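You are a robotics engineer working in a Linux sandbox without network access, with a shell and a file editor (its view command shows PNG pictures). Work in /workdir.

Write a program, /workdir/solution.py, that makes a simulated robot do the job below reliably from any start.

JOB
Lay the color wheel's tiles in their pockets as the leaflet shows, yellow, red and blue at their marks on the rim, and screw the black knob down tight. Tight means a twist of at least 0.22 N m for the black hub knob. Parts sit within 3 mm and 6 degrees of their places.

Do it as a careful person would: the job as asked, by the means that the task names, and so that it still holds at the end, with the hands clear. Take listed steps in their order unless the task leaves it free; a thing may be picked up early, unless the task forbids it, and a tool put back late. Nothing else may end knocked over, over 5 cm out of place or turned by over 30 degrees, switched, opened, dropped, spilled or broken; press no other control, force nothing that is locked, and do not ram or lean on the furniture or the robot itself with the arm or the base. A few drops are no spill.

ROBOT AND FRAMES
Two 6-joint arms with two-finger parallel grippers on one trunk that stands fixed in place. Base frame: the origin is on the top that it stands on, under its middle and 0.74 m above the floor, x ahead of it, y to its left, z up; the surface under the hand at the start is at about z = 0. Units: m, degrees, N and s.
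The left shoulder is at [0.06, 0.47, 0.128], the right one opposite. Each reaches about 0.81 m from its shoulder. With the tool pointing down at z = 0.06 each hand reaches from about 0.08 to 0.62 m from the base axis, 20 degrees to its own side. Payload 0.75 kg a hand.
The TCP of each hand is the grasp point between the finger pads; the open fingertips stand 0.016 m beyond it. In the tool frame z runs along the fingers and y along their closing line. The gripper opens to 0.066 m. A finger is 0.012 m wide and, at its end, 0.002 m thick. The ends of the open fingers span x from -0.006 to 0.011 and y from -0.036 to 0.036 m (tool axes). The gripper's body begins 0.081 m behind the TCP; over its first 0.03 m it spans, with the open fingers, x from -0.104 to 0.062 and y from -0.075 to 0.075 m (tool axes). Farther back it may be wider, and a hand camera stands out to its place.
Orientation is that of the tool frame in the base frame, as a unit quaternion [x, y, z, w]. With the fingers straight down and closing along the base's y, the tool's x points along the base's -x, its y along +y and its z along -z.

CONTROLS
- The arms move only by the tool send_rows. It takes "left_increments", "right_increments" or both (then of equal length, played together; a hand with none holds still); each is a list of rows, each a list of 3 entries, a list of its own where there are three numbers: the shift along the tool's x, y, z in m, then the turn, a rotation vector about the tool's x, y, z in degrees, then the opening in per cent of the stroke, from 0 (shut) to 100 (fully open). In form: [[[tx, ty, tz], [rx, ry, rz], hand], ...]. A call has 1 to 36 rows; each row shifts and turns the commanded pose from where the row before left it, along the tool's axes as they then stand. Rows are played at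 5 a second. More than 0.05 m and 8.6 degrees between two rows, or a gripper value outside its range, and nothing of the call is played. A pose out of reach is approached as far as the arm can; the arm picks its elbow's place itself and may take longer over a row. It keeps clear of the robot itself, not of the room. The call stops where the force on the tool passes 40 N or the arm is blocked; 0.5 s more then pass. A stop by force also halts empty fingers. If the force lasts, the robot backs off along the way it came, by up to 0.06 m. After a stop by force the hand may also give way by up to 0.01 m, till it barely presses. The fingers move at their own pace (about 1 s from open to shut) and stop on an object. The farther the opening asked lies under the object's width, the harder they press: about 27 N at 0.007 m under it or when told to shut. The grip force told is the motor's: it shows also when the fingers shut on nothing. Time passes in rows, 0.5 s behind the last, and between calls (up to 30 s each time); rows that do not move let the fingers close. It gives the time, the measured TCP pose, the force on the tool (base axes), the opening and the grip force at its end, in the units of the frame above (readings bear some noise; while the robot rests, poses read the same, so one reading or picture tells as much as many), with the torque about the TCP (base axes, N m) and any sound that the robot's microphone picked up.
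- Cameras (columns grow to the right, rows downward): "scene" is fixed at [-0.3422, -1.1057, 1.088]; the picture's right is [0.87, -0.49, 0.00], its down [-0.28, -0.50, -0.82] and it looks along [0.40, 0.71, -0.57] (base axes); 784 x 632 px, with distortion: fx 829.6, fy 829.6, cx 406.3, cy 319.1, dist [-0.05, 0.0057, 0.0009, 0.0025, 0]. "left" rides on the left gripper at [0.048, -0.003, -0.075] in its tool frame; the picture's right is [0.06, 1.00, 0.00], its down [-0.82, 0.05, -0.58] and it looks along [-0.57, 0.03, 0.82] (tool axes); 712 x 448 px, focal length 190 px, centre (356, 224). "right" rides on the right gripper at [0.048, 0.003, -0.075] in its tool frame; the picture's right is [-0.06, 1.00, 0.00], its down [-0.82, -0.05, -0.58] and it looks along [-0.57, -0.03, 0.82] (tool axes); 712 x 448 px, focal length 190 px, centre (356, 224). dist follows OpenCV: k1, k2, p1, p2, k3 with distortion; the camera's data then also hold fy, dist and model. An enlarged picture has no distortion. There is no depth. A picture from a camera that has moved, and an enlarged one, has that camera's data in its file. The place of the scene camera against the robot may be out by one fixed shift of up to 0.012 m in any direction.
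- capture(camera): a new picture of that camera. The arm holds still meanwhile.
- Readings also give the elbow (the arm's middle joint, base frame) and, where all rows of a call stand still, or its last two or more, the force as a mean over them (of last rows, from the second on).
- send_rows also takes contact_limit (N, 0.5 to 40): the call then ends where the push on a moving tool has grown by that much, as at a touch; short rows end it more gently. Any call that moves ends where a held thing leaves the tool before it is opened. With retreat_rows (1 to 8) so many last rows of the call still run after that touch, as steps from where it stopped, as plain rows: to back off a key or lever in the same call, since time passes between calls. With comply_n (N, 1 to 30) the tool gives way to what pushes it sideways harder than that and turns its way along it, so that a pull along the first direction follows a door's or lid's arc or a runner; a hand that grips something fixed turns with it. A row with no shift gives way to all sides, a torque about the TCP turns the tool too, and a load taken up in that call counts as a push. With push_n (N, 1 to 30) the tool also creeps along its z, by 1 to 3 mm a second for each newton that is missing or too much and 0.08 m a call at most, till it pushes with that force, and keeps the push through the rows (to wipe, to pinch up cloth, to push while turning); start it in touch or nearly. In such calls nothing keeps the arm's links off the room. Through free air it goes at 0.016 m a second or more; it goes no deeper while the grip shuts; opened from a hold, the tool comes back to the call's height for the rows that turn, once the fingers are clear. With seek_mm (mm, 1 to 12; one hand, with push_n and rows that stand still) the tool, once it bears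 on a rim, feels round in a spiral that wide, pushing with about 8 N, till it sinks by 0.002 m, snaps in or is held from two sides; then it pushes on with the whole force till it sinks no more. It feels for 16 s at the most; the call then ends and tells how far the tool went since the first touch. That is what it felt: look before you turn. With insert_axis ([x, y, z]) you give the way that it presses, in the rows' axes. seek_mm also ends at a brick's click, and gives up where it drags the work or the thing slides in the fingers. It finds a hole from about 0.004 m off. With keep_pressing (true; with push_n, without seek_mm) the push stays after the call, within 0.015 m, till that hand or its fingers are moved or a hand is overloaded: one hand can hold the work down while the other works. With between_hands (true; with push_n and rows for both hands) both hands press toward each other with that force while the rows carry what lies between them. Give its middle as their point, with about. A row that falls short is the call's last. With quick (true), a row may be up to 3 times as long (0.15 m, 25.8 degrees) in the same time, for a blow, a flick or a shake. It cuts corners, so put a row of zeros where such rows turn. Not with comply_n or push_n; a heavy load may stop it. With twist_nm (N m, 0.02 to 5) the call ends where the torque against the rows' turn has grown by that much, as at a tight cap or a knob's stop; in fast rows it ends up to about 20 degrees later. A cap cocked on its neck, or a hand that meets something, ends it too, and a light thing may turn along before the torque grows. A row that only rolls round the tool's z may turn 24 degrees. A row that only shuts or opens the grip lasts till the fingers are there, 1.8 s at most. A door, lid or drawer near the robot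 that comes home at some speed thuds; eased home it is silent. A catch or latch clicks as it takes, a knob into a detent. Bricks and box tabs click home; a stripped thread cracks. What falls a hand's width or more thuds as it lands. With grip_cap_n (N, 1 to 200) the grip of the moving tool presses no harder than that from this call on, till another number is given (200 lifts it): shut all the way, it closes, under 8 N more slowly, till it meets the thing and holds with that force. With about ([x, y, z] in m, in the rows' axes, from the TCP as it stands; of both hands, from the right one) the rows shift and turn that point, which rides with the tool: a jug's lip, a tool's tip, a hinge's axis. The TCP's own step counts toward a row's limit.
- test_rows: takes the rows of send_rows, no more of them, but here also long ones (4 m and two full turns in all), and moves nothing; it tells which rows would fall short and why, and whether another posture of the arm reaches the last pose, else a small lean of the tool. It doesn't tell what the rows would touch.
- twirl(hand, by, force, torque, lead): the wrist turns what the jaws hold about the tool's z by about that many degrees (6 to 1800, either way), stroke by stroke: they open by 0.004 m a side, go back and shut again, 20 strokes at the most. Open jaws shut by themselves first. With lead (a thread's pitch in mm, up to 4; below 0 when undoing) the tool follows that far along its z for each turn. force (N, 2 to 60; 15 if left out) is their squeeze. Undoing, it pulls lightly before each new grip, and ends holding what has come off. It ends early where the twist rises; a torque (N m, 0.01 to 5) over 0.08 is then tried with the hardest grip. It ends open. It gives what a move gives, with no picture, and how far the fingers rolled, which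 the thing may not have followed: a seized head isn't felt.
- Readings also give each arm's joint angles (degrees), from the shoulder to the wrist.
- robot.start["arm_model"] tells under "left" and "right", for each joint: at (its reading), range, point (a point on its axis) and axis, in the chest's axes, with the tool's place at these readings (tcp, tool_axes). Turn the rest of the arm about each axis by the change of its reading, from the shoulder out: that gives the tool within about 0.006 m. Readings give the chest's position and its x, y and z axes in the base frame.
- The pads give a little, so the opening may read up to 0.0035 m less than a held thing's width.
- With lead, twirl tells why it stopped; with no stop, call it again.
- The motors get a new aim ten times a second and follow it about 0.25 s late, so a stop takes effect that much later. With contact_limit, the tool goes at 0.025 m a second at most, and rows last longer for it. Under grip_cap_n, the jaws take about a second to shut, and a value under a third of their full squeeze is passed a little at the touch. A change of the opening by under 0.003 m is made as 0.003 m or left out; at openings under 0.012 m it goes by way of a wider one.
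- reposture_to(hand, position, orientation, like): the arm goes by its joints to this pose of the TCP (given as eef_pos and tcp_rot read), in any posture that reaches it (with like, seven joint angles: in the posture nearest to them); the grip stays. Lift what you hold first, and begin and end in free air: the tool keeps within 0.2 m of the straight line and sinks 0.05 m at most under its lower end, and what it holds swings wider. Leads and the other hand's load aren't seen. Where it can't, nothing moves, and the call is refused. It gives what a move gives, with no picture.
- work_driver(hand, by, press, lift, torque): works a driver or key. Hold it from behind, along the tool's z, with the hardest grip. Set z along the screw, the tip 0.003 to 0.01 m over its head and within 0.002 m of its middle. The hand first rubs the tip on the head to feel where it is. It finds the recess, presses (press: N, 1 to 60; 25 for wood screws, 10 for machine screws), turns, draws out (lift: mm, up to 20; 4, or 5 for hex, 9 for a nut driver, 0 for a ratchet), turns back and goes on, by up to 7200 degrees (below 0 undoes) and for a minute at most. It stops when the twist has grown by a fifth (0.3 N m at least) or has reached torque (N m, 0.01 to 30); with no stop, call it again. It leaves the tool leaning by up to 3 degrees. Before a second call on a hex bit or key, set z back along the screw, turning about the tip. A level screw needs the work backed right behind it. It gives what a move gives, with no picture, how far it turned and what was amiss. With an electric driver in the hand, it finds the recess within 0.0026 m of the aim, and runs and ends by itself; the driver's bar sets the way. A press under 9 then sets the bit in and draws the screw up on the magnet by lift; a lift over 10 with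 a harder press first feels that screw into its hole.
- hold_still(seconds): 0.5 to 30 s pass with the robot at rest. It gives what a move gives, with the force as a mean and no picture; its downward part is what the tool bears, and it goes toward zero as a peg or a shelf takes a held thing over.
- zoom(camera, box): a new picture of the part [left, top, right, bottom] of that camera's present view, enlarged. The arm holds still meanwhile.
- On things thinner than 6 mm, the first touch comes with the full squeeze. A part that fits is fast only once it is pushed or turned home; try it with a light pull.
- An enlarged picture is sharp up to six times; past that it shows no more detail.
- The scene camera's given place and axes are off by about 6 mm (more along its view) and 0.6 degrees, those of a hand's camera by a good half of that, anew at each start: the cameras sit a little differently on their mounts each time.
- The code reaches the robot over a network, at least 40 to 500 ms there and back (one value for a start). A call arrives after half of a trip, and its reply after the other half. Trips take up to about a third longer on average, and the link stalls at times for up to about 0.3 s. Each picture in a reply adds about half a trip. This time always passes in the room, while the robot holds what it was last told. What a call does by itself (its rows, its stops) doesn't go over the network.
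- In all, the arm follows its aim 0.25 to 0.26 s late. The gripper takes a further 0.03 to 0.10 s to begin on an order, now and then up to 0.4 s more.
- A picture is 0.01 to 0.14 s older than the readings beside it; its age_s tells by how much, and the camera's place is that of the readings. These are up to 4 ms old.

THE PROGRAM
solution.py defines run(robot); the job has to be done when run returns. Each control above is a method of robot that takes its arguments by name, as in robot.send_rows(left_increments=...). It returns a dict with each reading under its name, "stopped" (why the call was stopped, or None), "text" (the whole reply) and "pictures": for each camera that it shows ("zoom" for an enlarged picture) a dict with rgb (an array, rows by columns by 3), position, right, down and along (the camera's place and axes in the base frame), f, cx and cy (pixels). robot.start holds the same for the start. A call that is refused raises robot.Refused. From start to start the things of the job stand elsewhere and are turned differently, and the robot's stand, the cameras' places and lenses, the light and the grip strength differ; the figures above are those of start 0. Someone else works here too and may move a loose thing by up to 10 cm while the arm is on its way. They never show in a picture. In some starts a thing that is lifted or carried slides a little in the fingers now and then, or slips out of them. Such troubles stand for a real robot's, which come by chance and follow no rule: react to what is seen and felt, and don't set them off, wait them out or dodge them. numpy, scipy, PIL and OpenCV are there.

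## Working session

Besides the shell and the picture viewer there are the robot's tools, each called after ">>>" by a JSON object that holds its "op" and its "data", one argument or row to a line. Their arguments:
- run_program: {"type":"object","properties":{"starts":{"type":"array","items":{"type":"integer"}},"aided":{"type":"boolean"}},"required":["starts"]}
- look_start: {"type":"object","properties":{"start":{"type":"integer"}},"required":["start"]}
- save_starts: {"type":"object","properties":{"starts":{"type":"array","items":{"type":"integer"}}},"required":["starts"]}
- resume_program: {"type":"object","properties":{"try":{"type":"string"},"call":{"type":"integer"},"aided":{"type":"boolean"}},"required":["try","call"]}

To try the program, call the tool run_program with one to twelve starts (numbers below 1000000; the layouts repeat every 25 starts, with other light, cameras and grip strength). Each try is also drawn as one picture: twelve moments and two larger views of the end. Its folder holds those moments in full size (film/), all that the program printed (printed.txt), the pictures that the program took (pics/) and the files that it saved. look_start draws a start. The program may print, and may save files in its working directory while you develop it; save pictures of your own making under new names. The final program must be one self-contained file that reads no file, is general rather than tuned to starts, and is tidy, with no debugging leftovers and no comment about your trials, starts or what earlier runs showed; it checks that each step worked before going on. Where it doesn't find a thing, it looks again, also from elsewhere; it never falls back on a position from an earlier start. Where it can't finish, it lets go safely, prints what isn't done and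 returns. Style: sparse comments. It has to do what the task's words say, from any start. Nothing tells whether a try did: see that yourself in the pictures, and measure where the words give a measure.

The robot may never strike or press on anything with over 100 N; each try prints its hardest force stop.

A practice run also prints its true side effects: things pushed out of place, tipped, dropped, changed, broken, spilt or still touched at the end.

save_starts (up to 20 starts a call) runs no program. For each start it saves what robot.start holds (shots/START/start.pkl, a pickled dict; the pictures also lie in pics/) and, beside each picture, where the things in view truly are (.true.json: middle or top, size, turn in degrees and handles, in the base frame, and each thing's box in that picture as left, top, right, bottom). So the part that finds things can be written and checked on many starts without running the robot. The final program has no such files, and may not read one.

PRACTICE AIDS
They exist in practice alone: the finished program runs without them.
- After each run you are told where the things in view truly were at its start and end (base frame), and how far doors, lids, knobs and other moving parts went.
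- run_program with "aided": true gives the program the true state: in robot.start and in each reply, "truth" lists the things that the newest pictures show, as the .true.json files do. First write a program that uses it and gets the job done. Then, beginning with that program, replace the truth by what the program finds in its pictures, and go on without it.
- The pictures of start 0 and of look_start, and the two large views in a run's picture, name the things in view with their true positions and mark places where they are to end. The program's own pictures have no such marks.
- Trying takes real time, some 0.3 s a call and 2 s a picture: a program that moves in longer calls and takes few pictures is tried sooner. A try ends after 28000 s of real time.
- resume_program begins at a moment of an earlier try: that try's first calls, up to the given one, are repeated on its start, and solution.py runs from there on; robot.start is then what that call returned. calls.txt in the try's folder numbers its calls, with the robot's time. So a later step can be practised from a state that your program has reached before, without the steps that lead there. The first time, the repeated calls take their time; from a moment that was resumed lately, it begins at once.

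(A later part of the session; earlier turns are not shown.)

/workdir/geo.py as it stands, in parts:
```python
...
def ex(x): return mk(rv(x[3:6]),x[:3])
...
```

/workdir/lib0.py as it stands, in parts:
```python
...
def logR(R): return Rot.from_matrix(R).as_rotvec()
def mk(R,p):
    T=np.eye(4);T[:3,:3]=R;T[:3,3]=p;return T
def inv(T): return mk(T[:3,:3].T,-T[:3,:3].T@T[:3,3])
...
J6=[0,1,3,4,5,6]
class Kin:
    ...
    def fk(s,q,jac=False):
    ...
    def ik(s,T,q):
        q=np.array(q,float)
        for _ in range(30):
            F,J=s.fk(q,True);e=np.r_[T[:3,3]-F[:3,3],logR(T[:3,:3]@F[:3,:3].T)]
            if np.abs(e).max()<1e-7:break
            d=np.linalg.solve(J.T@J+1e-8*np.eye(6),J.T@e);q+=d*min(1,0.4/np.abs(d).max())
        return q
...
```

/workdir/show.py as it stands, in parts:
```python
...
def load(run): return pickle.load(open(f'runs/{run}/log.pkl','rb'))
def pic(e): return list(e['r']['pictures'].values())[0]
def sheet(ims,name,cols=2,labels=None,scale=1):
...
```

```bash
cd /workdir; ls; cat lib0.py; cat show.py
```

```text
ana1.py
ana2.py
ana3.py
ana4.py
ana5.py
ana6.py
ana7.py
ana8.py
exp.py
geo.py
lib0.py
pics
runs
sheet.py
shots
show.py
solution.py
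start0
tmp
import numpy as np, cv2, pickle, time
from scipy.spatial.transform import Rotation as Rot
np.set_printoptions(precision=4,suppress=True,linewidth=200)
def rv(v): return cv2.Rodrigues(np.asarray(v,float))[0]
def logR(R): return Rot.from_matrix(R).as_rotvec()
def mk(R,p):
    T=np.eye(4);T[:3,:3]=R;T[:3,3]=p;return T
def inv(T): return mk(T[:3,:3].T,-T[:3,:3].T@T[:3,3])
def pose(r,h): return mk(Rot.from_quat(r[h+'_tcp_rot']).as_matrix(),r[h+'_eef_pos'])
def down(yaw,tilt=0): return rv([0,0,np.radians(yaw)])@np.diag([-1.,1,-1])@rv([0,np.radians(tilt),0])
J6=[0,1,3,4,5,6]
class Kin:
    def __init__(s,start,h):
        m=start['arm_model'][h]; c=np.array([0,0,0.128])
        s.q0=np.radians(m['at'])[J6]; s.pt=np.array(m['point'])[J6]+c; s.ax=np.array(m['axis'])[J6]; s.ax/=np.linalg.norm(s.ax,axis=1)[:,None]
        s.T0=mk(Rot.from_matrix(np.array(m['tool_axes']).T).as_matrix(),np.array(m['tcp'])+c)
    def fk(s,q,jac=False):
        T=np.eye(4);P=[];A=[]
        for i in range(6):
            P.append(T[:3,:3]@s.pt[i]+T[:3,3]);A.append(T[:3,:3]@s.ax[i])
            R=rv(s.ax[i]*(q[i]-s.q0[i]));T=T@mk(R,s.pt[i]-R@s.pt[i])
        T=T@s.T0
        if not jac: return T
        P=np.array(P);A=np.array(A)
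        return T,np.vstack([np.cross(A,T[:3,3]-P).T,A.T])
    def ik(s,T,q):
        q=np.array(q,float)
        for _ in range(30):
            F,J=s.fk(q,True);e=np.r_[T[:3,3]-F[:3,3],logR(T[:3,:3]@F[:3,:3].T)]
            if np.abs(e).max()<1e-7:break
            d=np.linalg.solve(J.T@J+1e-8*np.eye(6),J.T@e);q+=d*min(1,0.4/np.abs(d).max())
        return q
def rows(A,B,grip,step=0.03,turn=7,n=1):
    d=B[:3,3]-A[:3,3];w=logR(A[:3,:3].T@B[:3,:3])
    n=max(n,int(np.ceil(np.linalg.norm(d)/step)),int(np.ceil(np.degrees(np.linalg.norm(w))/turn)))
    return [[((A[:3,:3]@rv(w*i/n)).T@d/n).tolist(),np.degrees(w/n).tolist(),grip] for i in range(n)]
def camT(p): return mk(Rot.from_matrix(np.array([p['right'],p['down'],p['along']]).T).as_matrix(),p['position'])
class Dev:
    def __init__(s,robot):
        s.robot=robot;s.log=[];s.cmd={};s.grip={'left':100,'right':100};s.start=robot.start
        s.kin={h:Kin(robot.start,h) for h in s.grip} if 'arm_model' in robot.start else None
    def keep(s,tag,r):
        s.log.append(dict(tag=tag,r={k:v for k,v in r.items()},cmd={k:v.copy() for k,v in s.cmd.items()},grip=dict(s.grip)))
        if 'left_eef_pos' in r: s.r=r
        return r
    def repo(s,h,T):
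        s.cmd[h]=T
        return s.keep('repo',s.robot.reposture_to(hand=h,position=T[:3,3].tolist(),orientation=Rot.from_matrix(T[:3,:3]).as_quat().tolist()))
    def go(s,h,*Ts,grip=None,tag='go',step=0.03,turn=7,n=1,**kw):
        if grip is not None: s.grip[h]=grip
        R=[]
        for T in Ts:
            R+=rows(s.cmd[h],T,s.grip[h],step,turn,n);s.cmd[h]=T
        while R:
            r=s.robot.send_rows(**{h+'_increments':R[:36]},**kw);R=R[36:]
        return s.keep(tag,r)
    def cap(s,h,tag='cap'): return s.keep(tag,s.robot.capture(camera=h))['pictures'][h]
    def zoom(s,h,box,tag='zoom'): return s.keep(tag,s.robot.zoom(camera=h,box=[int(b) for b in box]))['pictures']['zoom']
    def save(s): pickle.dump((s.start,s.log),open('log.pkl','wb'))
from lib0 import *
import sys
def load(run): return pickle.load(open(f'runs/{run}/log.pkl','rb'))
def pic(e): return list(e['r']['pictures'].values())[0]
def sheet(ims,name,cols=2,labels=None,scale=1):
    ims=[np.ascontiguousarray(i[:,:,::-1]) for i in ims]
    h,w=ims[0].shape[:2];h=int(h*scale);w=int(w*scale)
    ims=[cv2.resize(i,(w,h),interpolation=cv2.INTER_AREA) if i.shape[:2]!=(h,w) else i for i in ims]
    if labels:
        for i,l in zip(ims,labels): cv2.putText(i,str(l),(5,20),0,0.6,(0,255,255),2)
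    while len(ims)%cols: ims.append(np.zeros_like(ims[0]))
    cv2.imwrite(f'tmp/{name}.png',np.vstack([np.hstack(ims[i:i+cols]) for i in range(0,len(ims),cols)]))
```

```bash
cd /workdir; cat geo.py; cat exp.py; ls runs runs/009_start3 | head -40
```

```text
from show import *
from scipy.optimize import least_squares
def proj(p,X):
    return np.array([p['cx'],p['cy']])+p['f']*X[...,:2]/X[...,2:]
def ap(T,X): return X@T[:3,:3].T+T[:3,3]
def ex(x): return mk(rv(x[3:6]),x[:3])
def arc(r,a0,a1,n,sign):
    a=np.radians(np.linspace(a0,a1,n));u=np.c_[np.cos(a),np.sin(a)];return r*u,sign*u
def sil(xy,nrm,prof,cam):
    prof=np.array(prof);d=((cam[:2]-xy)*nrm).sum(1)
    k=np.argmax((prof[None,:,0]-d[:,None])/(cam[2]-prof[None,:,1]),1)
    return np.c_[xy+nrm*prof[k,:1],prof[k,1]]
def search(F,u,n,L,step=0.5):
    s=np.arange(-L-1,L+1.01,step)
    P=(u[:,None]+s[None,:,None]*n[:,None]-0.5).astype(np.float32)
    v=cv2.remap(F,P[...,0],P[...,1],cv2.INTER_LINEAR,borderMode=cv2.BORDER_REPLICATE)
    g=v[:,:-2]-v[:,2:];g=cv2.GaussianBlur(g,(5,1),1.0);s=s[1:-1]
    k=np.argmax((g*np.exp(-.5*(s/L)**2))[:,1:-1],1)+1;i=np.arange(len(u))
    a,b,c=g[i,k-1],g[i,k],g[i,k+1]
    return s[k]+step*np.clip(.5*(a-c)/np.minimum(a-2*b+c,-1e-6),-1,1),b
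def board_model(G,cam):
    out=[]
    rib=[(G['w'],G['hf']),(G['w'],G['h1']),(G['w2'],G['h2'])]
    for k in range(6):
        for r in (G['r1'],G['r2']):
            m=10 if r<.07 else 6
            for sg in(1,-1):
                xy,n=arc(r,60*k-30+m,60*k+30-m,8,sg);out.append((xy,n,rib,'dark'))
        a=np.radians(60*k+30);e=np.array([np.cos(a),np.sin(a)]);t=np.array([-e[1],e[0]])
        rr=np.r_[np.linspace(.023,.043,4),np.linspace(.059,.078,4),np.linspace(.094,.112,4)]
        for sg in(1,-1): out.append((rr[:,None]*e,np.tile(sg*t,(12,1)),rib,'dark'))
        xy,n=arc(G['rh'],60*k-12,60*k+12,3,1);out.append((xy,n,[(0,G['hf']),(0,G['hh1']),(-G['ch'],G['hh'])],'dark'))
    xy,n=arc(.137,0,358,180,1);out.append((xy,n,[(0,0),(0,G['H'])],'wood'))
    out.append((xy,n,[(0,G['H'])],'bright'))
    xy,n=arc(G['rin'],0,358,180,-1);out.append((xy,n,[(0,G['H'])],'bright'))
    X=np.vstack([sil(a,b,c,cam) for a,b,c,_ in out]);N=np.vstack([o[1] for o in out]);K=np.concatenate([[o[3]]*len(o[0]) for o in out])
    return X,np.c_[N,0*N[:,0]],K
def feats(p):
    im=p['rgb'].astype(np.float32);l=im.mean(2)
    fm=cv2.morphologyEx((im.max(2)<62).astype(np.uint8),cv2.MORPH_OPEN,np.ones((9,9),np.uint8))
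    return dict(dark=-l/100,bright=l/100,wood=(im[...,0]-im[...,2])/(l+20)*2,mask=cv2.dilate(fm,np.ones((13,13),np.uint8))>0)
def normals(p,T,X,N):
    C=ap(T,X);u=proj(p,C)
    t=proj(p,ap(T,X+1e-4*np.cross([0,0,1],N)))-u;o=proj(p,ap(T,X+1e-4*N))-u
    n=np.c_[-t[:,1],t[:,0]];n/=np.linalg.norm(n,axis=1)[:,None]+1e-12;n*=np.sign((n*o).sum(1))[:,None]
    return C,u,n
def match(p,F,T,X,N,K,L):
    C,u,n=normals(p,T,X,N);H,W=p['rgb'].shape[:2]
    ok=(C[:,2]>.02)&(u[:,0]>4)&(u[:,0]<W-4)&(u[:,1]>4)&(u[:,1]<H-4)
    ok[ok]&=~F['mask'][u[ok,1].astype(int),u[ok,0].astype(int)]
    off=np.zeros(len(X));g=off.copy()
    for k in set(K):
        m=ok&(K==k)
        if m.any(): off[m],g[m]=search(F[k],u[m],n[m],L)
    ok&=g>.04
    return u+off[:,None]*n,n,ok,off
def fit(p,F,T,model,Ls):
    for L in Ls:
        X,N,K=model(inv(T)[:3,3]);tg,n,ok,off=match(p,F,T,X,N,K,L)
        f=lambda x:((proj(p,ap(T@ex(x),X[ok]))-tg[ok])*n[ok]).sum(1)
        s=least_squares(f,np.zeros(6),loss='cauchy',f_scale=max(.4,L/5),x_scale=[.001]*3+[.01]*3,max_nfev=8);T=T@ex(s.x)
    return T,(np.abs(s.fun)<1).sum()/max(ok.sum(),1),ok.sum()
def draw(p,T,X,z=1):
    im=cv2.resize(p['rgb'],None,fx=z,fy=z,interpolation=cv2.INTER_CUBIC);C=ap(T,X)
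    for u in proj(p,C[C[:,2]>.01])*z-.5:
        if np.abs(u).max()<5000: cv2.circle(im,(int(u[0]*16),int(u[1]*16)),16,(0,255,0),-1,cv2.LINE_AA,4)
    return im
G0=dict(w=.0015,w2=.0004,hf=.012,h1=.016,h2=.018,r1=.051,r2=.086,rh=.014,hh1=.018,hh=.02,ch=.001,H=.02,rin=.12)
def tile_outline(ri,ro,g,n=14):
    xy=[];nr=[]
    for r,sg,m in((ro,1,n),(ri,-1,max(4,int(n*ri/ro)))):
        a=30-np.degrees(np.arcsin(g/r))-np.degrees(.0015/r);p,q=arc(r,-a,a,m,sg);xy.append(p);nr.append(q)
    for sg in(1,-1):
        a=np.radians(30*sg);e=np.array([np.cos(a),np.sin(a)]);t=sg*np.array([-e[1],e[0]])
        rr=np.linspace(ri+.002,ro-.002,10);xy.append(rr[:,None]*e-g*t);nr.append(np.tile(t,(10,1)))
    return np.vstack(xy),np.vstack(nr)
def run(robot):
    d=Dev(robot);h='left';K=d.kin[h]
    rng=np.random.default_rng(0)
    c=np.array([t for t in robot.start['truth'] if 'board' in t['name']][0]['centre']);c[2]=0
    d.repo('right',mk(down(0),[0.25,-0.35,0.25]))
    d.repo(h,mk(down(0),c+[0,0,.22]));d.cap(h,'view')
    d.go(h,mk(down(0),c+[0,0,.10]));d.cap(h,'view')
    for g in (60,30,100):
        d.go(h,d.cmd[h],grip=g,n=3);d.cap(h,'fing')
    q0=K.ik(d.cmd[h],np.radians(d.r[h+'_joint angles'])[J6])
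    for a in [1.5,3,2.5,2,1.5,1,.75,.5,.25,0,-.25,-.5,-.75,-1,-1.5,-1,-.5,0,.5,1,1.25,1.5,1.75,2,2.25,2.5]:
        d.go(h,K.fk(q0+np.radians(a)*np.array([.7,-.7,-.7,1,1,1])),tag='sweep');d.cap(h,'sweepc')
    for ang,rad,z,yaw in ((60,.07,.08,-100),(120,.08,.08,-40),(180,.08,.08,20),(-120,.08,.08,80),(-70,.08,.08,110),(-20,.06,.09,100),(0,0,.18,40),(-120,.2,.09,60),(180,.2,.09,0),(120,.2,.09,-60),(90,.22,.09,-90),(60,.24,.11,-120),(90,.3,.11,-90),(90,.1,.11,-40)):
        T=mk(down(yaw),c+[rad*np.cos(np.radians(ang)),rad*np.sin(np.radians(ang)),z])
        d.go(h,mk(T[:3,:3],T[:3,3]+[0,0,.03]),T);d.cap(h,'view')
    d.go(h,mk(down(0),[.3,.45,.2]))
    h='right'
    for p,yaw in (([.3,-.08,.22],60),([.3,-.02,.10],70),([.4,-.05,.10],90),([.48,-.12,.10],110),([.55,-.22,.12],120),([.35,-.17,.12],80),([.2,-.1,.1],50),([.22,.02,.1],30),([.33,-.04,.1],0),([.33,-.04,.1],130)):
        T=mk(down(yaw),p)
        d.go(h,mk(T[:3,:3],T[:3,3]+[0,0,.03]),T);d.cap(h,'view')
    d.save()
runs:
002_start1
004_start7
005_start7
006_start3
006_start7
007_start7
008_start7
009_start10
009_start13
009_start3
009_start6

runs/009_start3:
calls.txt
film
film.png
log.pkl
pics
printed.txt
solution.py
```

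View /workdir/start0/pics/000_scene.png

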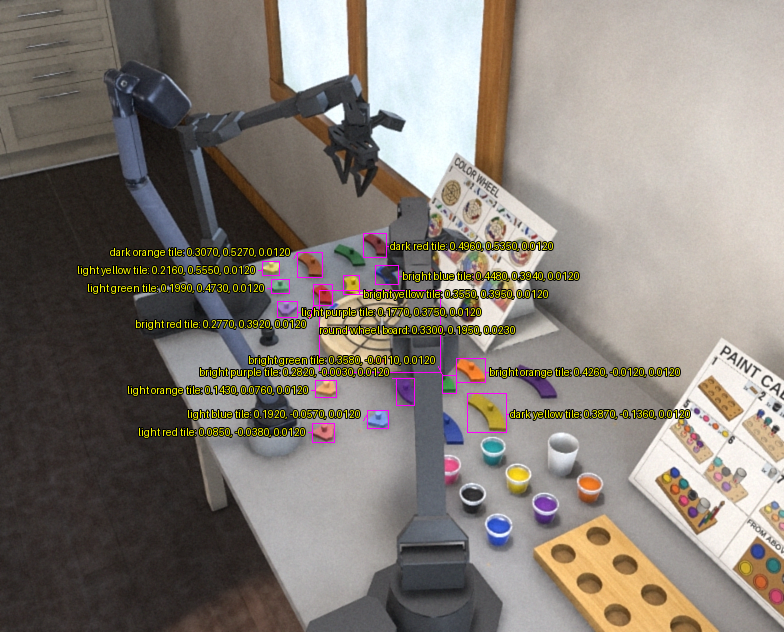

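```bash
cd /workdir; cat ana8.py; python -c "
from show import *
st,log=load('009_start3')
ims=[pic(e)['rgb'] for e in log if e['tag'] in('view','fing')]
sheet([ims[i] for i in (0,1,3,6,15,19)],'a',2)
print(st['arm_model']['left'])
"
```

```text
from geo import *
import sys
G=dict(w=.0015,w2=.0003,hf=.020,h1=.0228,h2=.0248,r1=.052,r2=.086,rh=.015,hh1=.0235,hh=.0262,ch=.002,H=.026,rin=.1218)
rng=np.random.default_rng(0);D={}
for s in (3,6,10,13):
    st,log=load(f'009_start{s}');b=[t for t in st['truth'] if 'board' in t['name']][0]
    B=mk(rv([0,0,np.radians(b['yaw']+90)]),[*b['centre'][:2],0]);last={};D[s]=[]
    for i,e in enumerate(log):
        if e['tag'] not in('view','sweepc'):continue
        h=list(e['r']['pictures'])[0];p=pic(e);F=feats(p);Tt=pose(log[i-1]['r'],h);best=None
        for k in range(25 if h not in last else 1 if e['tag']=='sweepc' else 4):
            x=rng.normal(size=6)*[.004,.004,.004,.03,.03,.05]*(k>0)*(1 if h not in last else .4)
            dp,dR=last.get(h,(0,np.eye(3)))
            T0=inv(mk(dR@Tt[:3,:3],Tt[:3,3]+dp)@ex(x)@inv(Tt)@camT(p))@B
            T,q,n=fit(p,F,T0,lambda c:board_model(G,c),[12,8,6,4,3,2,2] if h not in last else [8,5,3,2,2])
            if best is None or q*n>best[1]*best[2]:best=T,q,n
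        T=best[0];E=B@inv(T)@inv(camT(p))@Tt
        if best[1]>.65: last[h]=(E-Tt)[:3,3],E[:3,:3]@Tt[:3,:3].T
        D[s].append(dict(h=h,tag=e['tag'],C=B@inv(T),Cr=camT(p),Tt=Tt,cmd=e['cmd'][h],r={k:v for k,v in log[i-1]['r'].items() if k!='truth'},q=best[1],n=best[2],kin=Kin(st,h)))
        if e['tag']=='view': print(s,h[0],i,'%.2f %d'%best[1:],np.array(log[i-1]['r'][h+'_joint angles'])[[0,1,3,5,6]].round(),((E-Tt)[:3,3]*1000).round(1),np.degrees(logR(E[:3,:3]@Tt[:3,:3].T)).round(2))
pickle.dump(D,open('tmp/D.pkl','wb'))
{'at': [49.58, 4.28, 0.0, 73.44, 0.08, 103.42, 49.33], 'range': [[-175.0, 175.0], [-104.0, 70.0], [0.0, 0.0], [2.0, 178.0], [-175.0, 175.0], [-105.0, 126.0], [-175.0, 175.0]], 'point': [[0.06, 0.47, -0.048], [0.06, 0.47, 0.0], [0.06, 0.47, 0.0], [0.113, 0.4077, 0.2947], [0.2398, 0.259, 0.3373], [0.3031, 0.1846, 0.3586], [0.3017, 0.1861, 0.2538]], 'axis': [[0.0, 0.0, -1.0], [0.7613, 0.6484, 0.0], [0.0, 0.0, 0.0], [0.7613, 0.6484, 0.0], [-0.6336, 0.7439, -0.2127], [0.7615, 0.6482, -0.0013], [0.0139, -0.0143, 0.9998]], 'slides': [False, False, False, False, False, False, False], 'tcp': [0.3004, 0.1874, 0.1589], 'tool_axes': [[-0.9999, 0.0038, 0.0132], [0.0039, 0.9999, 0.0143], [-0.0131, 0.0143, -0.9998]]}
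```

View /workdir/tmp/a.png

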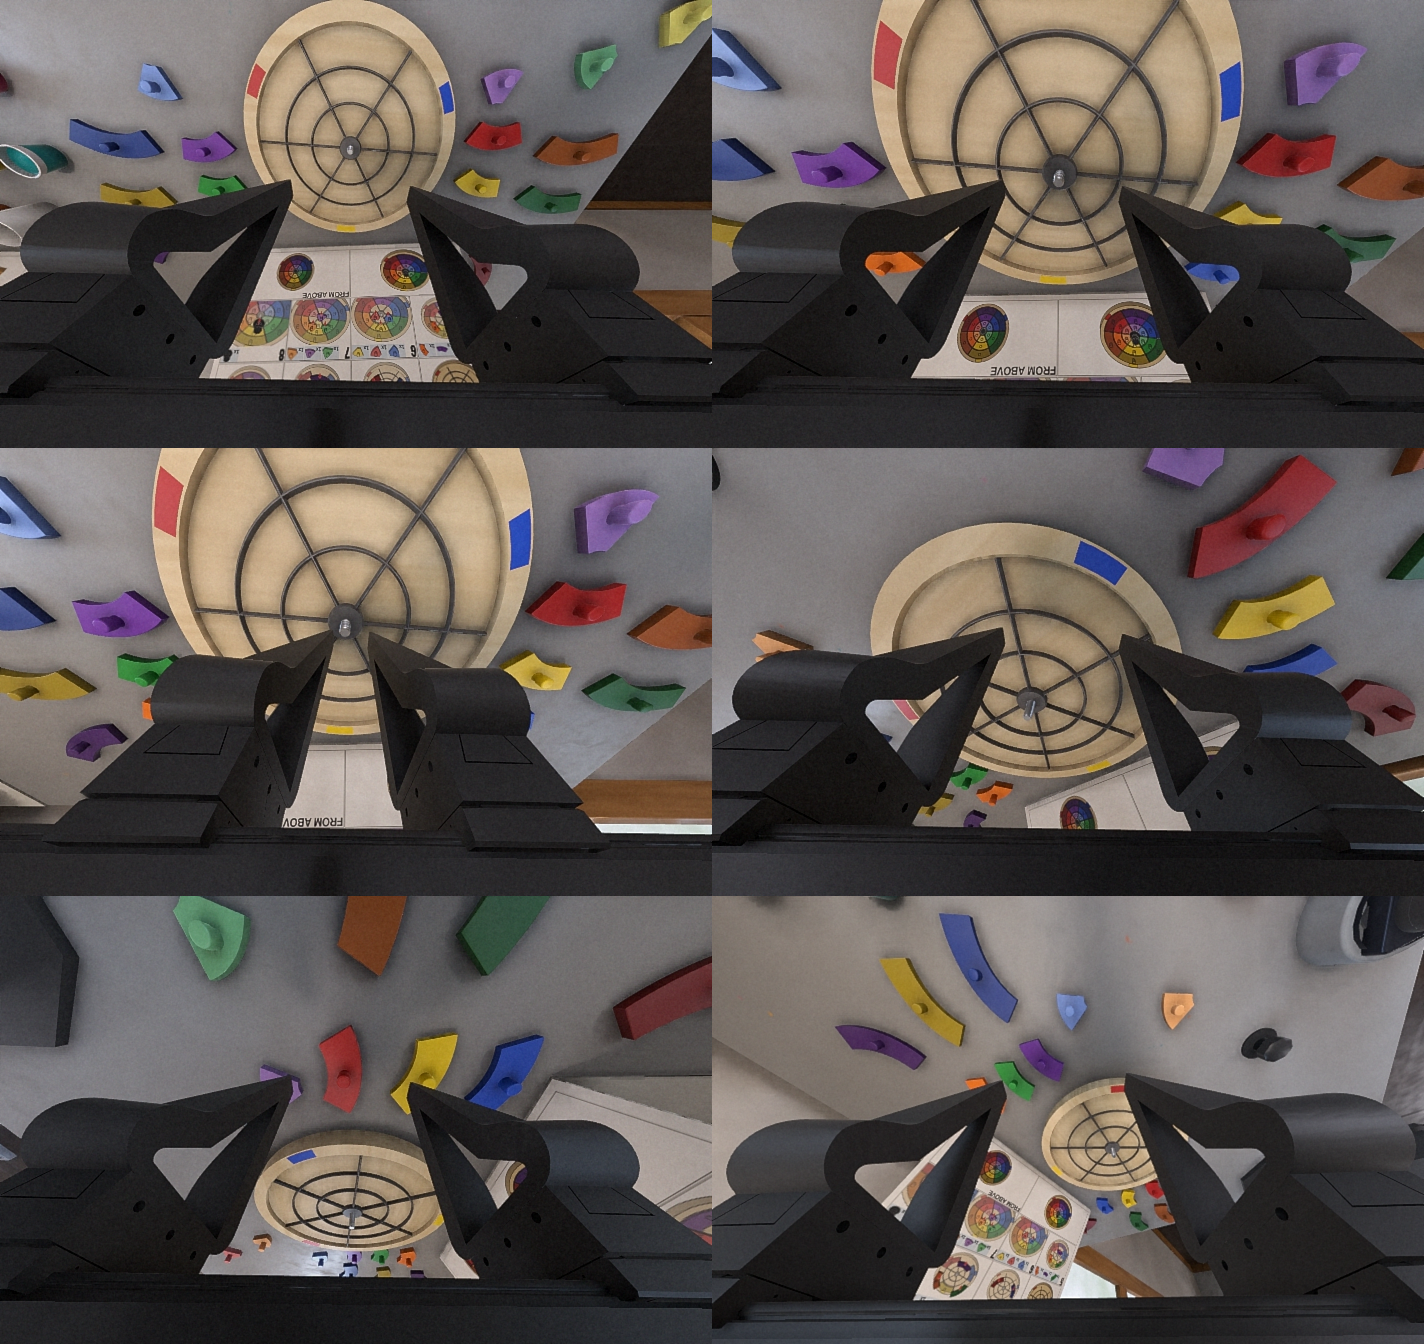

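```bash
cd /workdir; cat > ana9.py <<'E'
from geo import *
D=pickle.load(open('tmp/D.pkl','rb'))
for s in (3,):
    S=[d for d in D[s] if d['tag']=='sweepc']
    K=S[0]['kin'];
    # mount from first
    d0=S[0]
    for d in S:
        q=np.radians(d['r']['left_joint angles'])[J6];qc=K.ik(d['cmd'],q)
        M=inv(d0['C'])@d0['Tt']
        qv=K.ik(d['C']@M,q); qcr=K.ik(d['Cr']@inv(d0['Cr'])@d0['Tt'],q); qt=K.ik(d['Tt'],q)
        q0=K.ik(d0['Tt'],q)
        f=lambda x:' '.join('%5.2f'%v for v in np.degrees(x-q0))
        print(f(qc),'|',f(qt),'|',f(qcr),'|',f(qv))
for s in D:
    S=[d for d in D[s] if d['tag']=='sweepc']
    for nm in ('Tt','Cr'):
        Ms=[inv(d[nm])@d['C'] for d in S]
        # express at TCP
        Mt=inv(S[0]['C'])@S[0]['Tt']
        E=[(d['C']@Mt, d['Tt'] if nm=='Tt' else d['Cr']@inv(S[0]['Cr'])@S[0]['Tt']) for d in S]
        e=np.array([np.r_[(a-b)[:3,3]*1000,np.degrees(logR(a[:3,:3]@b[:3,:3].T))] for a,b in E])
        print(s,nm,e.std(0).round(2))
E
python ana9.py
```

```text
 0.39 -1.17 -1.78  0.11  0.56  0.58 |  0.00  0.00  0.00  0.00  0.00  0.00 | -0.00 -0.00  0.00  0.00 -0.00 -0.00 | -0.00  0.00  0.00 -0.00 -0.00 -0.00
 1.44 -2.22 -2.83  1.61  2.06  2.08 |  1.06 -0.93 -1.15  1.52  1.60  1.59 |  1.09 -0.96 -1.17  1.42  1.70  1.61 |  1.09 -0.96 -1.16  1.41  1.70  1.56
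 1.09 -1.87 -2.48  1.11  1.56  1.58 |  1.07 -0.92 -1.30  1.06  1.37  1.61 |  1.09 -0.98 -1.20  0.95  1.23  1.60 |  1.09 -0.98 -1.20  0.93  1.26  1.58
 0.74 -1.52 -2.13  0.61  1.06  1.08 |  0.86 -0.92 -1.34  0.96  1.20  1.09 |  0.87 -1.03 -1.17  0.84  1.04  1.00 |  0.87 -0.98 -1.23  0.84  1.08  0.96
 0.39 -1.17 -1.78  0.11  0.56  0.58 |  0.59 -0.96 -1.26  0.39  0.38  0.96 |  0.58 -1.00 -1.22  0.26  0.41  0.93 |  0.62 -0.95 -1.24  0.24  0.41  0.97
 0.04 -0.82 -1.43 -0.39  0.06  0.08 |  0.22 -0.29 -1.28 -0.24  0.44  0.42 |  0.21 -0.32 -1.21 -0.30  0.24  0.35 |  0.22 -0.35 -1.14 -0.31  0.17  0.35
-0.14 -0.65 -1.26 -0.64 -0.19 -0.17 |  0.16 -0.33 -0.77 -0.52 -0.42 -0.02 |  0.15 -0.30 -0.78 -0.62 -0.42 -0.13 |  0.16 -0.34 -0.70 -0.60 -0.51 -0.10
-0.31 -0.47 -1.08 -0.89 -0.44 -0.42 | -0.15 -0.08 -0.63 -0.59 -0.56 -0.31 | -0.11 -0.09 -0.56 -0.71 -0.65 -0.32 | -0.11 -0.14 -0.47 -0.71 -0.75 -0.30
-0.49 -0.30 -0.91 -1.14 -0.69 -0.67 | -0.45  0.03 -0.45 -0.59 -0.84 -0.61 | -0.47 -0.03 -0.29 -0.70 -0.94 -0.65 | -0.43 -0.06 -0.23 -0.72 -1.03 -0.58
-0.66 -0.12 -0.73 -1.39 -0.94 -0.92 | -0.48  0.18 -0.10 -1.35 -1.22 -0.64 | -0.48  0.24 -0.11 -1.48 -1.16 -0.65 | -0.45  0.26 -0.06 -1.50 -1.27 -0.58
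-0.84  0.05 -0.56 -1.64 -1.19 -1.17 | -0.72  0.37 -0.11 -1.44 -1.32 -0.84 | -0.71  0.50 -0.06 -1.61 -1.33 -1.02 | -0.71  0.46  0.06 -1.61 -1.47 -0.97
-1.01  0.23 -0.38 -1.89 -1.44 -1.42 | -0.80  0.60 -0.13 -1.52 -1.45 -1.24 | -0.79  0.57 -0.03 -1.60 -1.53 -1.21 | -0.77  0.54  0.07 -1.64 -1.67 -1.13
-1.19  0.40 -0.21 -2.14 -1.69 -1.67 | -1.02  0.76  0.08 -2.22 -1.79 -1.46 | -1.00  0.67  0.26 -2.35 -1.85 -1.41 | -0.99  0.66  0.33 -2.36 -2.01 -1.38
-1.36  0.58 -0.03 -2.39 -1.94 -1.92 | -1.05  0.81  0.34 -2.21 -1.95 -1.49 | -1.08  0.94  0.41 -2.34 -2.09 -1.45 | -1.08  0.91  0.51 -2.35 -2.25 -1.37
-1.71  0.93  0.32 -2.89 -2.44 -2.42 | -1.66  1.30  0.46 -2.31 -2.32 -2.41 | -1.64  1.26  0.56 -2.47 -2.38 -2.33 | -1.64  1.25  0.62 -2.44 -2.51 -2.30
-1.36  0.58 -0.03 -2.39 -1.94 -1.92 | -1.65  1.33  0.46 -2.38 -1.79 -2.37 | -1.62  1.27  0.54 -2.45 -1.95 -2.33 | -1.63  1.25  0.65 -2.44 -2.13 -2.28
-1.01  0.23 -0.38 -1.89 -1.44 -1.42 | -1.37  1.33  0.46 -2.02 -1.79 -1.87 | -1.30  1.31  0.49 -2.13 -1.87 -1.72 | -1.28  1.26  0.62 -2.12 -2.01 -1.63
-0.66 -0.12 -0.73 -1.39 -0.94 -0.92 | -0.86  1.26  0.20 -1.81 -1.12 -0.86 | -0.85  1.24  0.17 -1.84 -1.03 -0.95 | -0.87  1.24  0.24 -1.82 -1.16 -0.94
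-0.31 -0.47 -1.08 -0.89 -0.44 -0.42 | -0.64  1.21 -0.15 -1.20 -0.51 -0.96 | -0.53  1.08 -0.01 -1.32 -0.60 -0.87 | -0.53  1.06  0.06 -1.30 -0.70 -0.83
 0.04 -0.82 -1.43 -0.39  0.06  0.08 | -0.37  0.85 -0.63 -0.51 -0.02 -0.33 | -0.32  0.72 -0.55 -0.59 -0.16 -0.22 | -0.32  0.70 -0.48 -0.56 -0.27 -0.24
 0.21 -1.00 -1.61 -0.14  0.31  0.33 | -0.04  0.66 -0.70 -0.42  0.30 -0.14 |  0.02  0.61 -0.66 -0.55  0.23 -0.02 |  0.01  0.57 -0.53 -0.54  0.11 -0.06
 0.39 -1.17 -1.78  0.11  0.56  0.58 |  0.09  0.57 -0.91  0.02  0.66  0.33 |  0.13  0.51 -0.83 -0.08  0.53  0.35 |  0.12  0.46 -0.75 -0.04  0.48  0.28
 0.56 -1.35 -1.96  0.36  0.81  0.83 |  0.24  0.25 -1.23  0.25  0.87  0.53 |  0.29  0.18 -1.23  0.18  0.72  0.53 |  0.29  0.14 -1.16  0.19  0.67  0.50
 0.74 -1.52 -2.13  0.61  1.06  1.08 |  0.54  0.03 -1.28  0.34  1.05  0.70 |  0.54 -0.00 -1.26  0.20  1.05  0.66 |  0.53 -0.02 -1.20  0.25  0.99  0.57
 0.91 -1.70 -2.31  0.86  1.31  1.33 |  0.54 -0.10 -1.42  0.77  1.37  1.04 |  0.56 -0.10 -1.45  0.65  1.35  0.92 |  0.58 -0.14 -1.39  0.63  1.32  0.92
 1.09 -1.87 -2.48  1.11  1.56  1.58 |  0.86 -0.10 -1.84  0.77  1.78  1.37 |  0.89 -0.14 -1.75  0.65  1.64  1.26 |  0.91 -0.18 -1.72  0.64  1.64  1.23
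3 Tt [0.2  0.26 0.47 0.08 0.06 0.09]
3 Cr [0.1  0.1  0.14 0.03 0.03 0.04]
6 Tt [0.15 0.19 0.17 0.06 0.08 0.05]
6 Cr [0.15 0.15 0.27 0.04 0.04 0.02]
10 Tt [0.2  0.22 0.4  0.09 0.05 0.09]
10 Cr [0.24 0.18 0.32 0.07 0.04 0.08]
13 Tt [0.26 0.31 0.41 0.09 0.07 0.04]
13 Cr [0.14 0.11 0.22 0.02 0.02 0.01]
```

```bash
cd /workdir; cat > ana10.py <<'E'
from geo import *
D=pickle.load(open('tmp/D.pkl','rb'))
def nominal(h):
    s=1 if h=='left' else -1
    return s
for s in D:
  for h in('left','right'):
    S=[d for d in D[s] if d['tag']=='view' and d['h']==h and d['q']>.65 and d['n']>150]
    K=S[0]['kin']
    Mr=[inv(d['Tt'])@d['Cr'] for d in D[s] if d['h']==h]
    M0=mk(Rot.from_matrix([m[:3,:3] for m in Mr]).mean().as_matrix(),np.mean([m[:3,3] for m in Mr],0))
    Q=[K.ik(d['Cr']@inv(M0),np.radians(d['r'][h+'_joint angles'])[J6]) for d in S]
    def res(x,mode):
        o=[]
        for d,q in zip(S,Q):
            T0,J=K.fk(q,True)
            dq=x[:6].copy()
            if mode>=2:
                dq[1]+=x[15]*J[2,1];dq[2]+=x[16]*J[2,2]
            T=K.fk(q+dq)
            if mode>=1: T[:3,3]+=x[12:15]
            T=T@ex(x[6:12])
            E=d['C']@inv(M0)
            o.append(np.r_[(E-T)[:3,3]*1000,np.degrees(logR(E[:3,:3]@T[:3,:3].T))*3])
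        return np.array(o)
    print(s,h,len(S),M0[:3,3]*1000,np.degrees(logR(M0[:3,:3])))
    for mode in(0,1,2):
        pr=np.r_[[1/.05]*6,[1/.005]*3,[1/.02]*3,[1/.01]*3,[1/.05]*2]*.3
        r=least_squares(lambda x:np.r_[res(x,mode).ravel(),x*pr],np.zeros(17),loss='soft_l1')
        x=r.x;e=res(x,mode)
        print('  ',mode,'dq',np.degrees(x[:6]).round(2),'m',(x[6:9]*1000).round(1),np.degrees(x[9:12]).round(1),'b',(x[12:15]*1000).round(1),np.degrees(x[15:]).round(1),'rms',(np.sqrt((e**2).mean(0))/[1,1,1,3,3,3]).round(2))
E
python ana10.py
```

```text
3 left 16 [ 47.8566  -3.4154 -74.5383] [-28.1443 -26.4497  83.6361]
   0 dq [-0.99  0.11  0.09  1.95  0.52 -3.55] m [ 2.5  4.7 -9.3] [-0.2  0.1  0.5] b [0. 0. 0.] [0. 0.] rms [0.94 1.08 0.31 0.05 0.03 0.02]
   1 dq [-0.04 -0.07  0.29  1.98  0.47 -2.72] m [ 2.5  2.7 -1.4] [-0.2  0.1  0.4] b [5.8 5.1 7.5] [0. 0.] rms [0.14 0.09 0.26 0.05 0.03 0.02]
   2 dq [-0.04  0.02  0.21  1.98  0.43 -2.73] m [ 2.5  2.8 -1. ] [-0.2  0.1  0.4] b [5.7 5.1 8.2] [ 0.1 -0.3] rms [0.15 0.08 0.26 0.04 0.03 0.02]
3 right 10 [ 47.8622   3.7637 -74.2534] [-26.9204 -28.5731  90.1824]
   0 dq [ 0.8  -0.36  0.51 -1.43 -1.71  2.29] m [-0.   5.6 -2.6] [0.2 0.2 0.4] b [0. 0. 0.] [0. 0.] rms [1.22 1.5  0.86 0.06 0.08 0.04]
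   1 dq [-0.16  0.03  0.51 -1.44 -2.18  1.47] m [-0.1  2.  -0.6] [0.2 0.2 0.2] b [-10.5   4.5   5.2] [0. 0.] rms [0.21 0.22 0.85 0.07 0.07 0.04]
   2 dq [-0.15  0.82 -0.23 -1.46 -2.36  1.49] m [-0.1  2.  -2. ] [0.2 0.2 0.2] b [-10.8   4.    5.4] [ 1.2 -2.6] rms [0.2  0.16 0.79 0.07 0.06 0.05]
6 left 16 [ 47.8016  -2.5172 -74.4668] [-28.0912 -26.4156  83.5964]
   0 dq [ 0.53  0.36  0.23 -1.28 -0.55  1.97] m [  2.5   2.4 -11.4] [-0.1  0.5 -0.3] b [0. 0. 0.] [0. 0.] rms [0.4  0.44 0.53 0.06 0.06 0.06]
   1 dq [ 0.77  0.21  0.44 -1.27 -0.6   2.18] m [ 2.6  2.  -1.6] [-0.1  0.5 -0.3] b [1.9 0.7 9.7] [0. 0.] rms [0.36 0.24 0.54 0.06 0.06 0.06]
   2 dq [ 0.78 -0.04  0.81 -1.28 -0.45  2.18] m [ 2.6  2.  -1.9] [-0.1  0.5 -0.3] b [2.  0.7 8.5] [-0.4  1.6] rms [0.32 0.26 0.52 0.07 0.06 0.06]
6 right 10 [ 48.0561   2.3629 -74.3631] [-26.9042 -28.5052  90.1757]
   0 dq [-0.37 -0.01  0.27  0.91  0.39  0.43] m [-3.5  2.6  3.5] [ 0.2 -0.2  0.1] b [0. 0. 0.] [0. 0.] rms [0.22 0.3  0.56 0.04 0.03 0.05]
   1 dq [-0.49 -0.1   0.43  0.9   0.33  0.33] m [-3.4  2.4  0.1] [ 0.2 -0.2  0.1] b [-0.8  1.1 -3.4] [0. 0.] rms [0.19 0.28 0.54 0.04 0.03 0.05]
   2 dq [-0.48  0.4   0.05  0.89  0.22  0.34] m [-3.4  2.3  0.4] [ 0.2 -0.2  0.1] b [-1.   0.7 -1.9] [ 0.7 -1.3] rms [0.21 0.22 0.51 0.04 0.03 0.05]
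10 left 16 [ 48.263   -2.7479 -74.6475] [-28.1535 -26.4867  83.5713]
   0 dq [-2.28  1.28 -2.01  3.36  3.73 -0.22] m [ 0.1 -0.3 -2.5] [-0.  -0.1  0. ] b [0. 0. 0.] [0. 0.] rms [1.09 2.63 1.46 0.09 0.09 0.06]
   1 dq [-1.3  -0.16  0.18  3.43  3.02  0.57] m [ 1.  -0.9  0.6] [ 0.  -0.1 -0.1] b [11.8  0.5  3. ] [0. 0.] rms [0.26 0.13 0.35 0.07 0.07 0.05]
   2 dq [-1.31  0.01 -0.03  3.43  2.93  0.56] m [ 1.  -0.9  1.5] [ 0.  -0.1 -0.1] b [11.7  0.5  4.4] [ 0.3 -0.9] rms [0.28 0.13 0.34 0.07 0.06 0.05]
10 right 10 [ 47.2888   2.5223 -74.3456] [-26.8841 -28.5828  90.1465]
   0 dq [-2.26 -1.49  1.64  6.98 -1.42 -0.58] m [-2.5  1.4  8.2] [-0.3 -0.  -0.1] b [0. 0. 0.] [0. 0.] rms [0.99 1.33 0.93 0.14 0.11 0.07]
   1 dq [-2.21 -0.22  0.19  6.98 -1.44 -0.52] m [-4.3 -0.4  1.5] [-0.3  0.1 -0.1] b [-5.6 -5.7 -3. ] [0. 0.] rms [0.11 0.18 0.32 0.08 0.07 0.06]
   2 dq [-2.19 -0.03  0.37  6.97 -1.44 -0.51] m [-4.4 -0.4  1. ] [-0.3  0.1 -0.1] b [-5.7 -5.9 -3.2] [0.2 0.8] rms [0.11 0.17 0.3  0.08 0.07 0.07]
13 left 16 [ 47.6288  -2.7777 -74.5482] [-28.1147 -26.3587  83.6012]
   0 dq [ 0.57 -0.09  1.01 -0.61 -1.95  1.8 ] m [-4.9 -2.9  0. ] [-0.2 -0.2 -0.3] b [0. 0. 0.] [0. 0.] rms [0.63 0.4  1.09 0.1  0.11 0.06]
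   1 dq [ 0.47  0.17  0.64 -0.61 -1.87  1.71] m [-5.2 -2.9  1.2] [-0.3 -0.2 -0.3] b [-1.8  0.6  1.2] [0. 0.] rms [0.6  0.29 0.98 0.1  0.1  0.06]
   2 dq [ 0.52 -0.42  0.72 -0.62 -1.58  1.75] m [-5.1 -3.   1.5] [-0.2 -0.1 -0.3] b [-1.3  0.5 -0.3] [-0.9  0.6] rms [0.47 0.3  0.95 0.13 0.11 0.06]
13 right 10 [ 48.6298   2.8517 -74.3885] [-26.9763 -28.5496  90.1455]
   0 dq [ 1.27  0.22 -0.61 -2.72 -0.65 -2.49] m [3.8 1.  1.5] [ 0.4 -0.1 -0.4] b [0. 0. 0.] [0. 0.] rms [0.99 0.93 0.32 0.05 0.04 0.02]
   1 dq [ 0.53  0.3  -0.37 -2.74 -1.03 -3.12] m [ 4.1 -1.4  0.7] [ 0.3 -0.1 -0.5] b [-7.3  4.2  1. ] [0. 0.] rms [0.24 0.13 0.32 0.04 0.04 0.02]
   2 dq [ 0.54  0.44 -0.1  -2.74 -1.02 -3.11] m [ 4.1 -1.4  0.5] [ 0.3 -0.1 -0.5] b [-7.4  4.   1.1] [0.2 1.2] rms [0.23 0.13 0.31 0.05 0.04 0.02]
```

```bash
cd /workdir; python -c "
from show import *
st,log=load('009_start3')
ims=[pic(e)['rgb'] for e in log if e['tag'] in('view','fing')]
o=[]
for i in (1,3):
    im=(255*(ims[i]/255.)**.6).astype(np.uint8)[160:400,:356]
    im=cv2.resize(im,None,fx=4,fy=4,interpolation=cv2.INTER_CUBIC)
    for x in range(0,356,20): cv2.putText(im,str(x),(x*4,12),0,.4,(255,0,0)); cv2.line(im,(x*4,0),(x*4,6),(255,0,0))
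    for y in range(160,400,20): cv2.putText(im,str(y),(8,(y-160)*4+4),0,.4,(255,0,0)); cv2.line(im,(0,(y-160)*4),(6,(y-160)*4),(255,0,0))
    o.append(im)
sheet(o[:1],'a',1)
import glob
sheet([cv2.imread(f'shots/{s}/pics/000_scene.png')[:,:,::-1] for s in range(25)],'b',5,scale=.4,labels=range(25))
"
```

```text
(no output)
```

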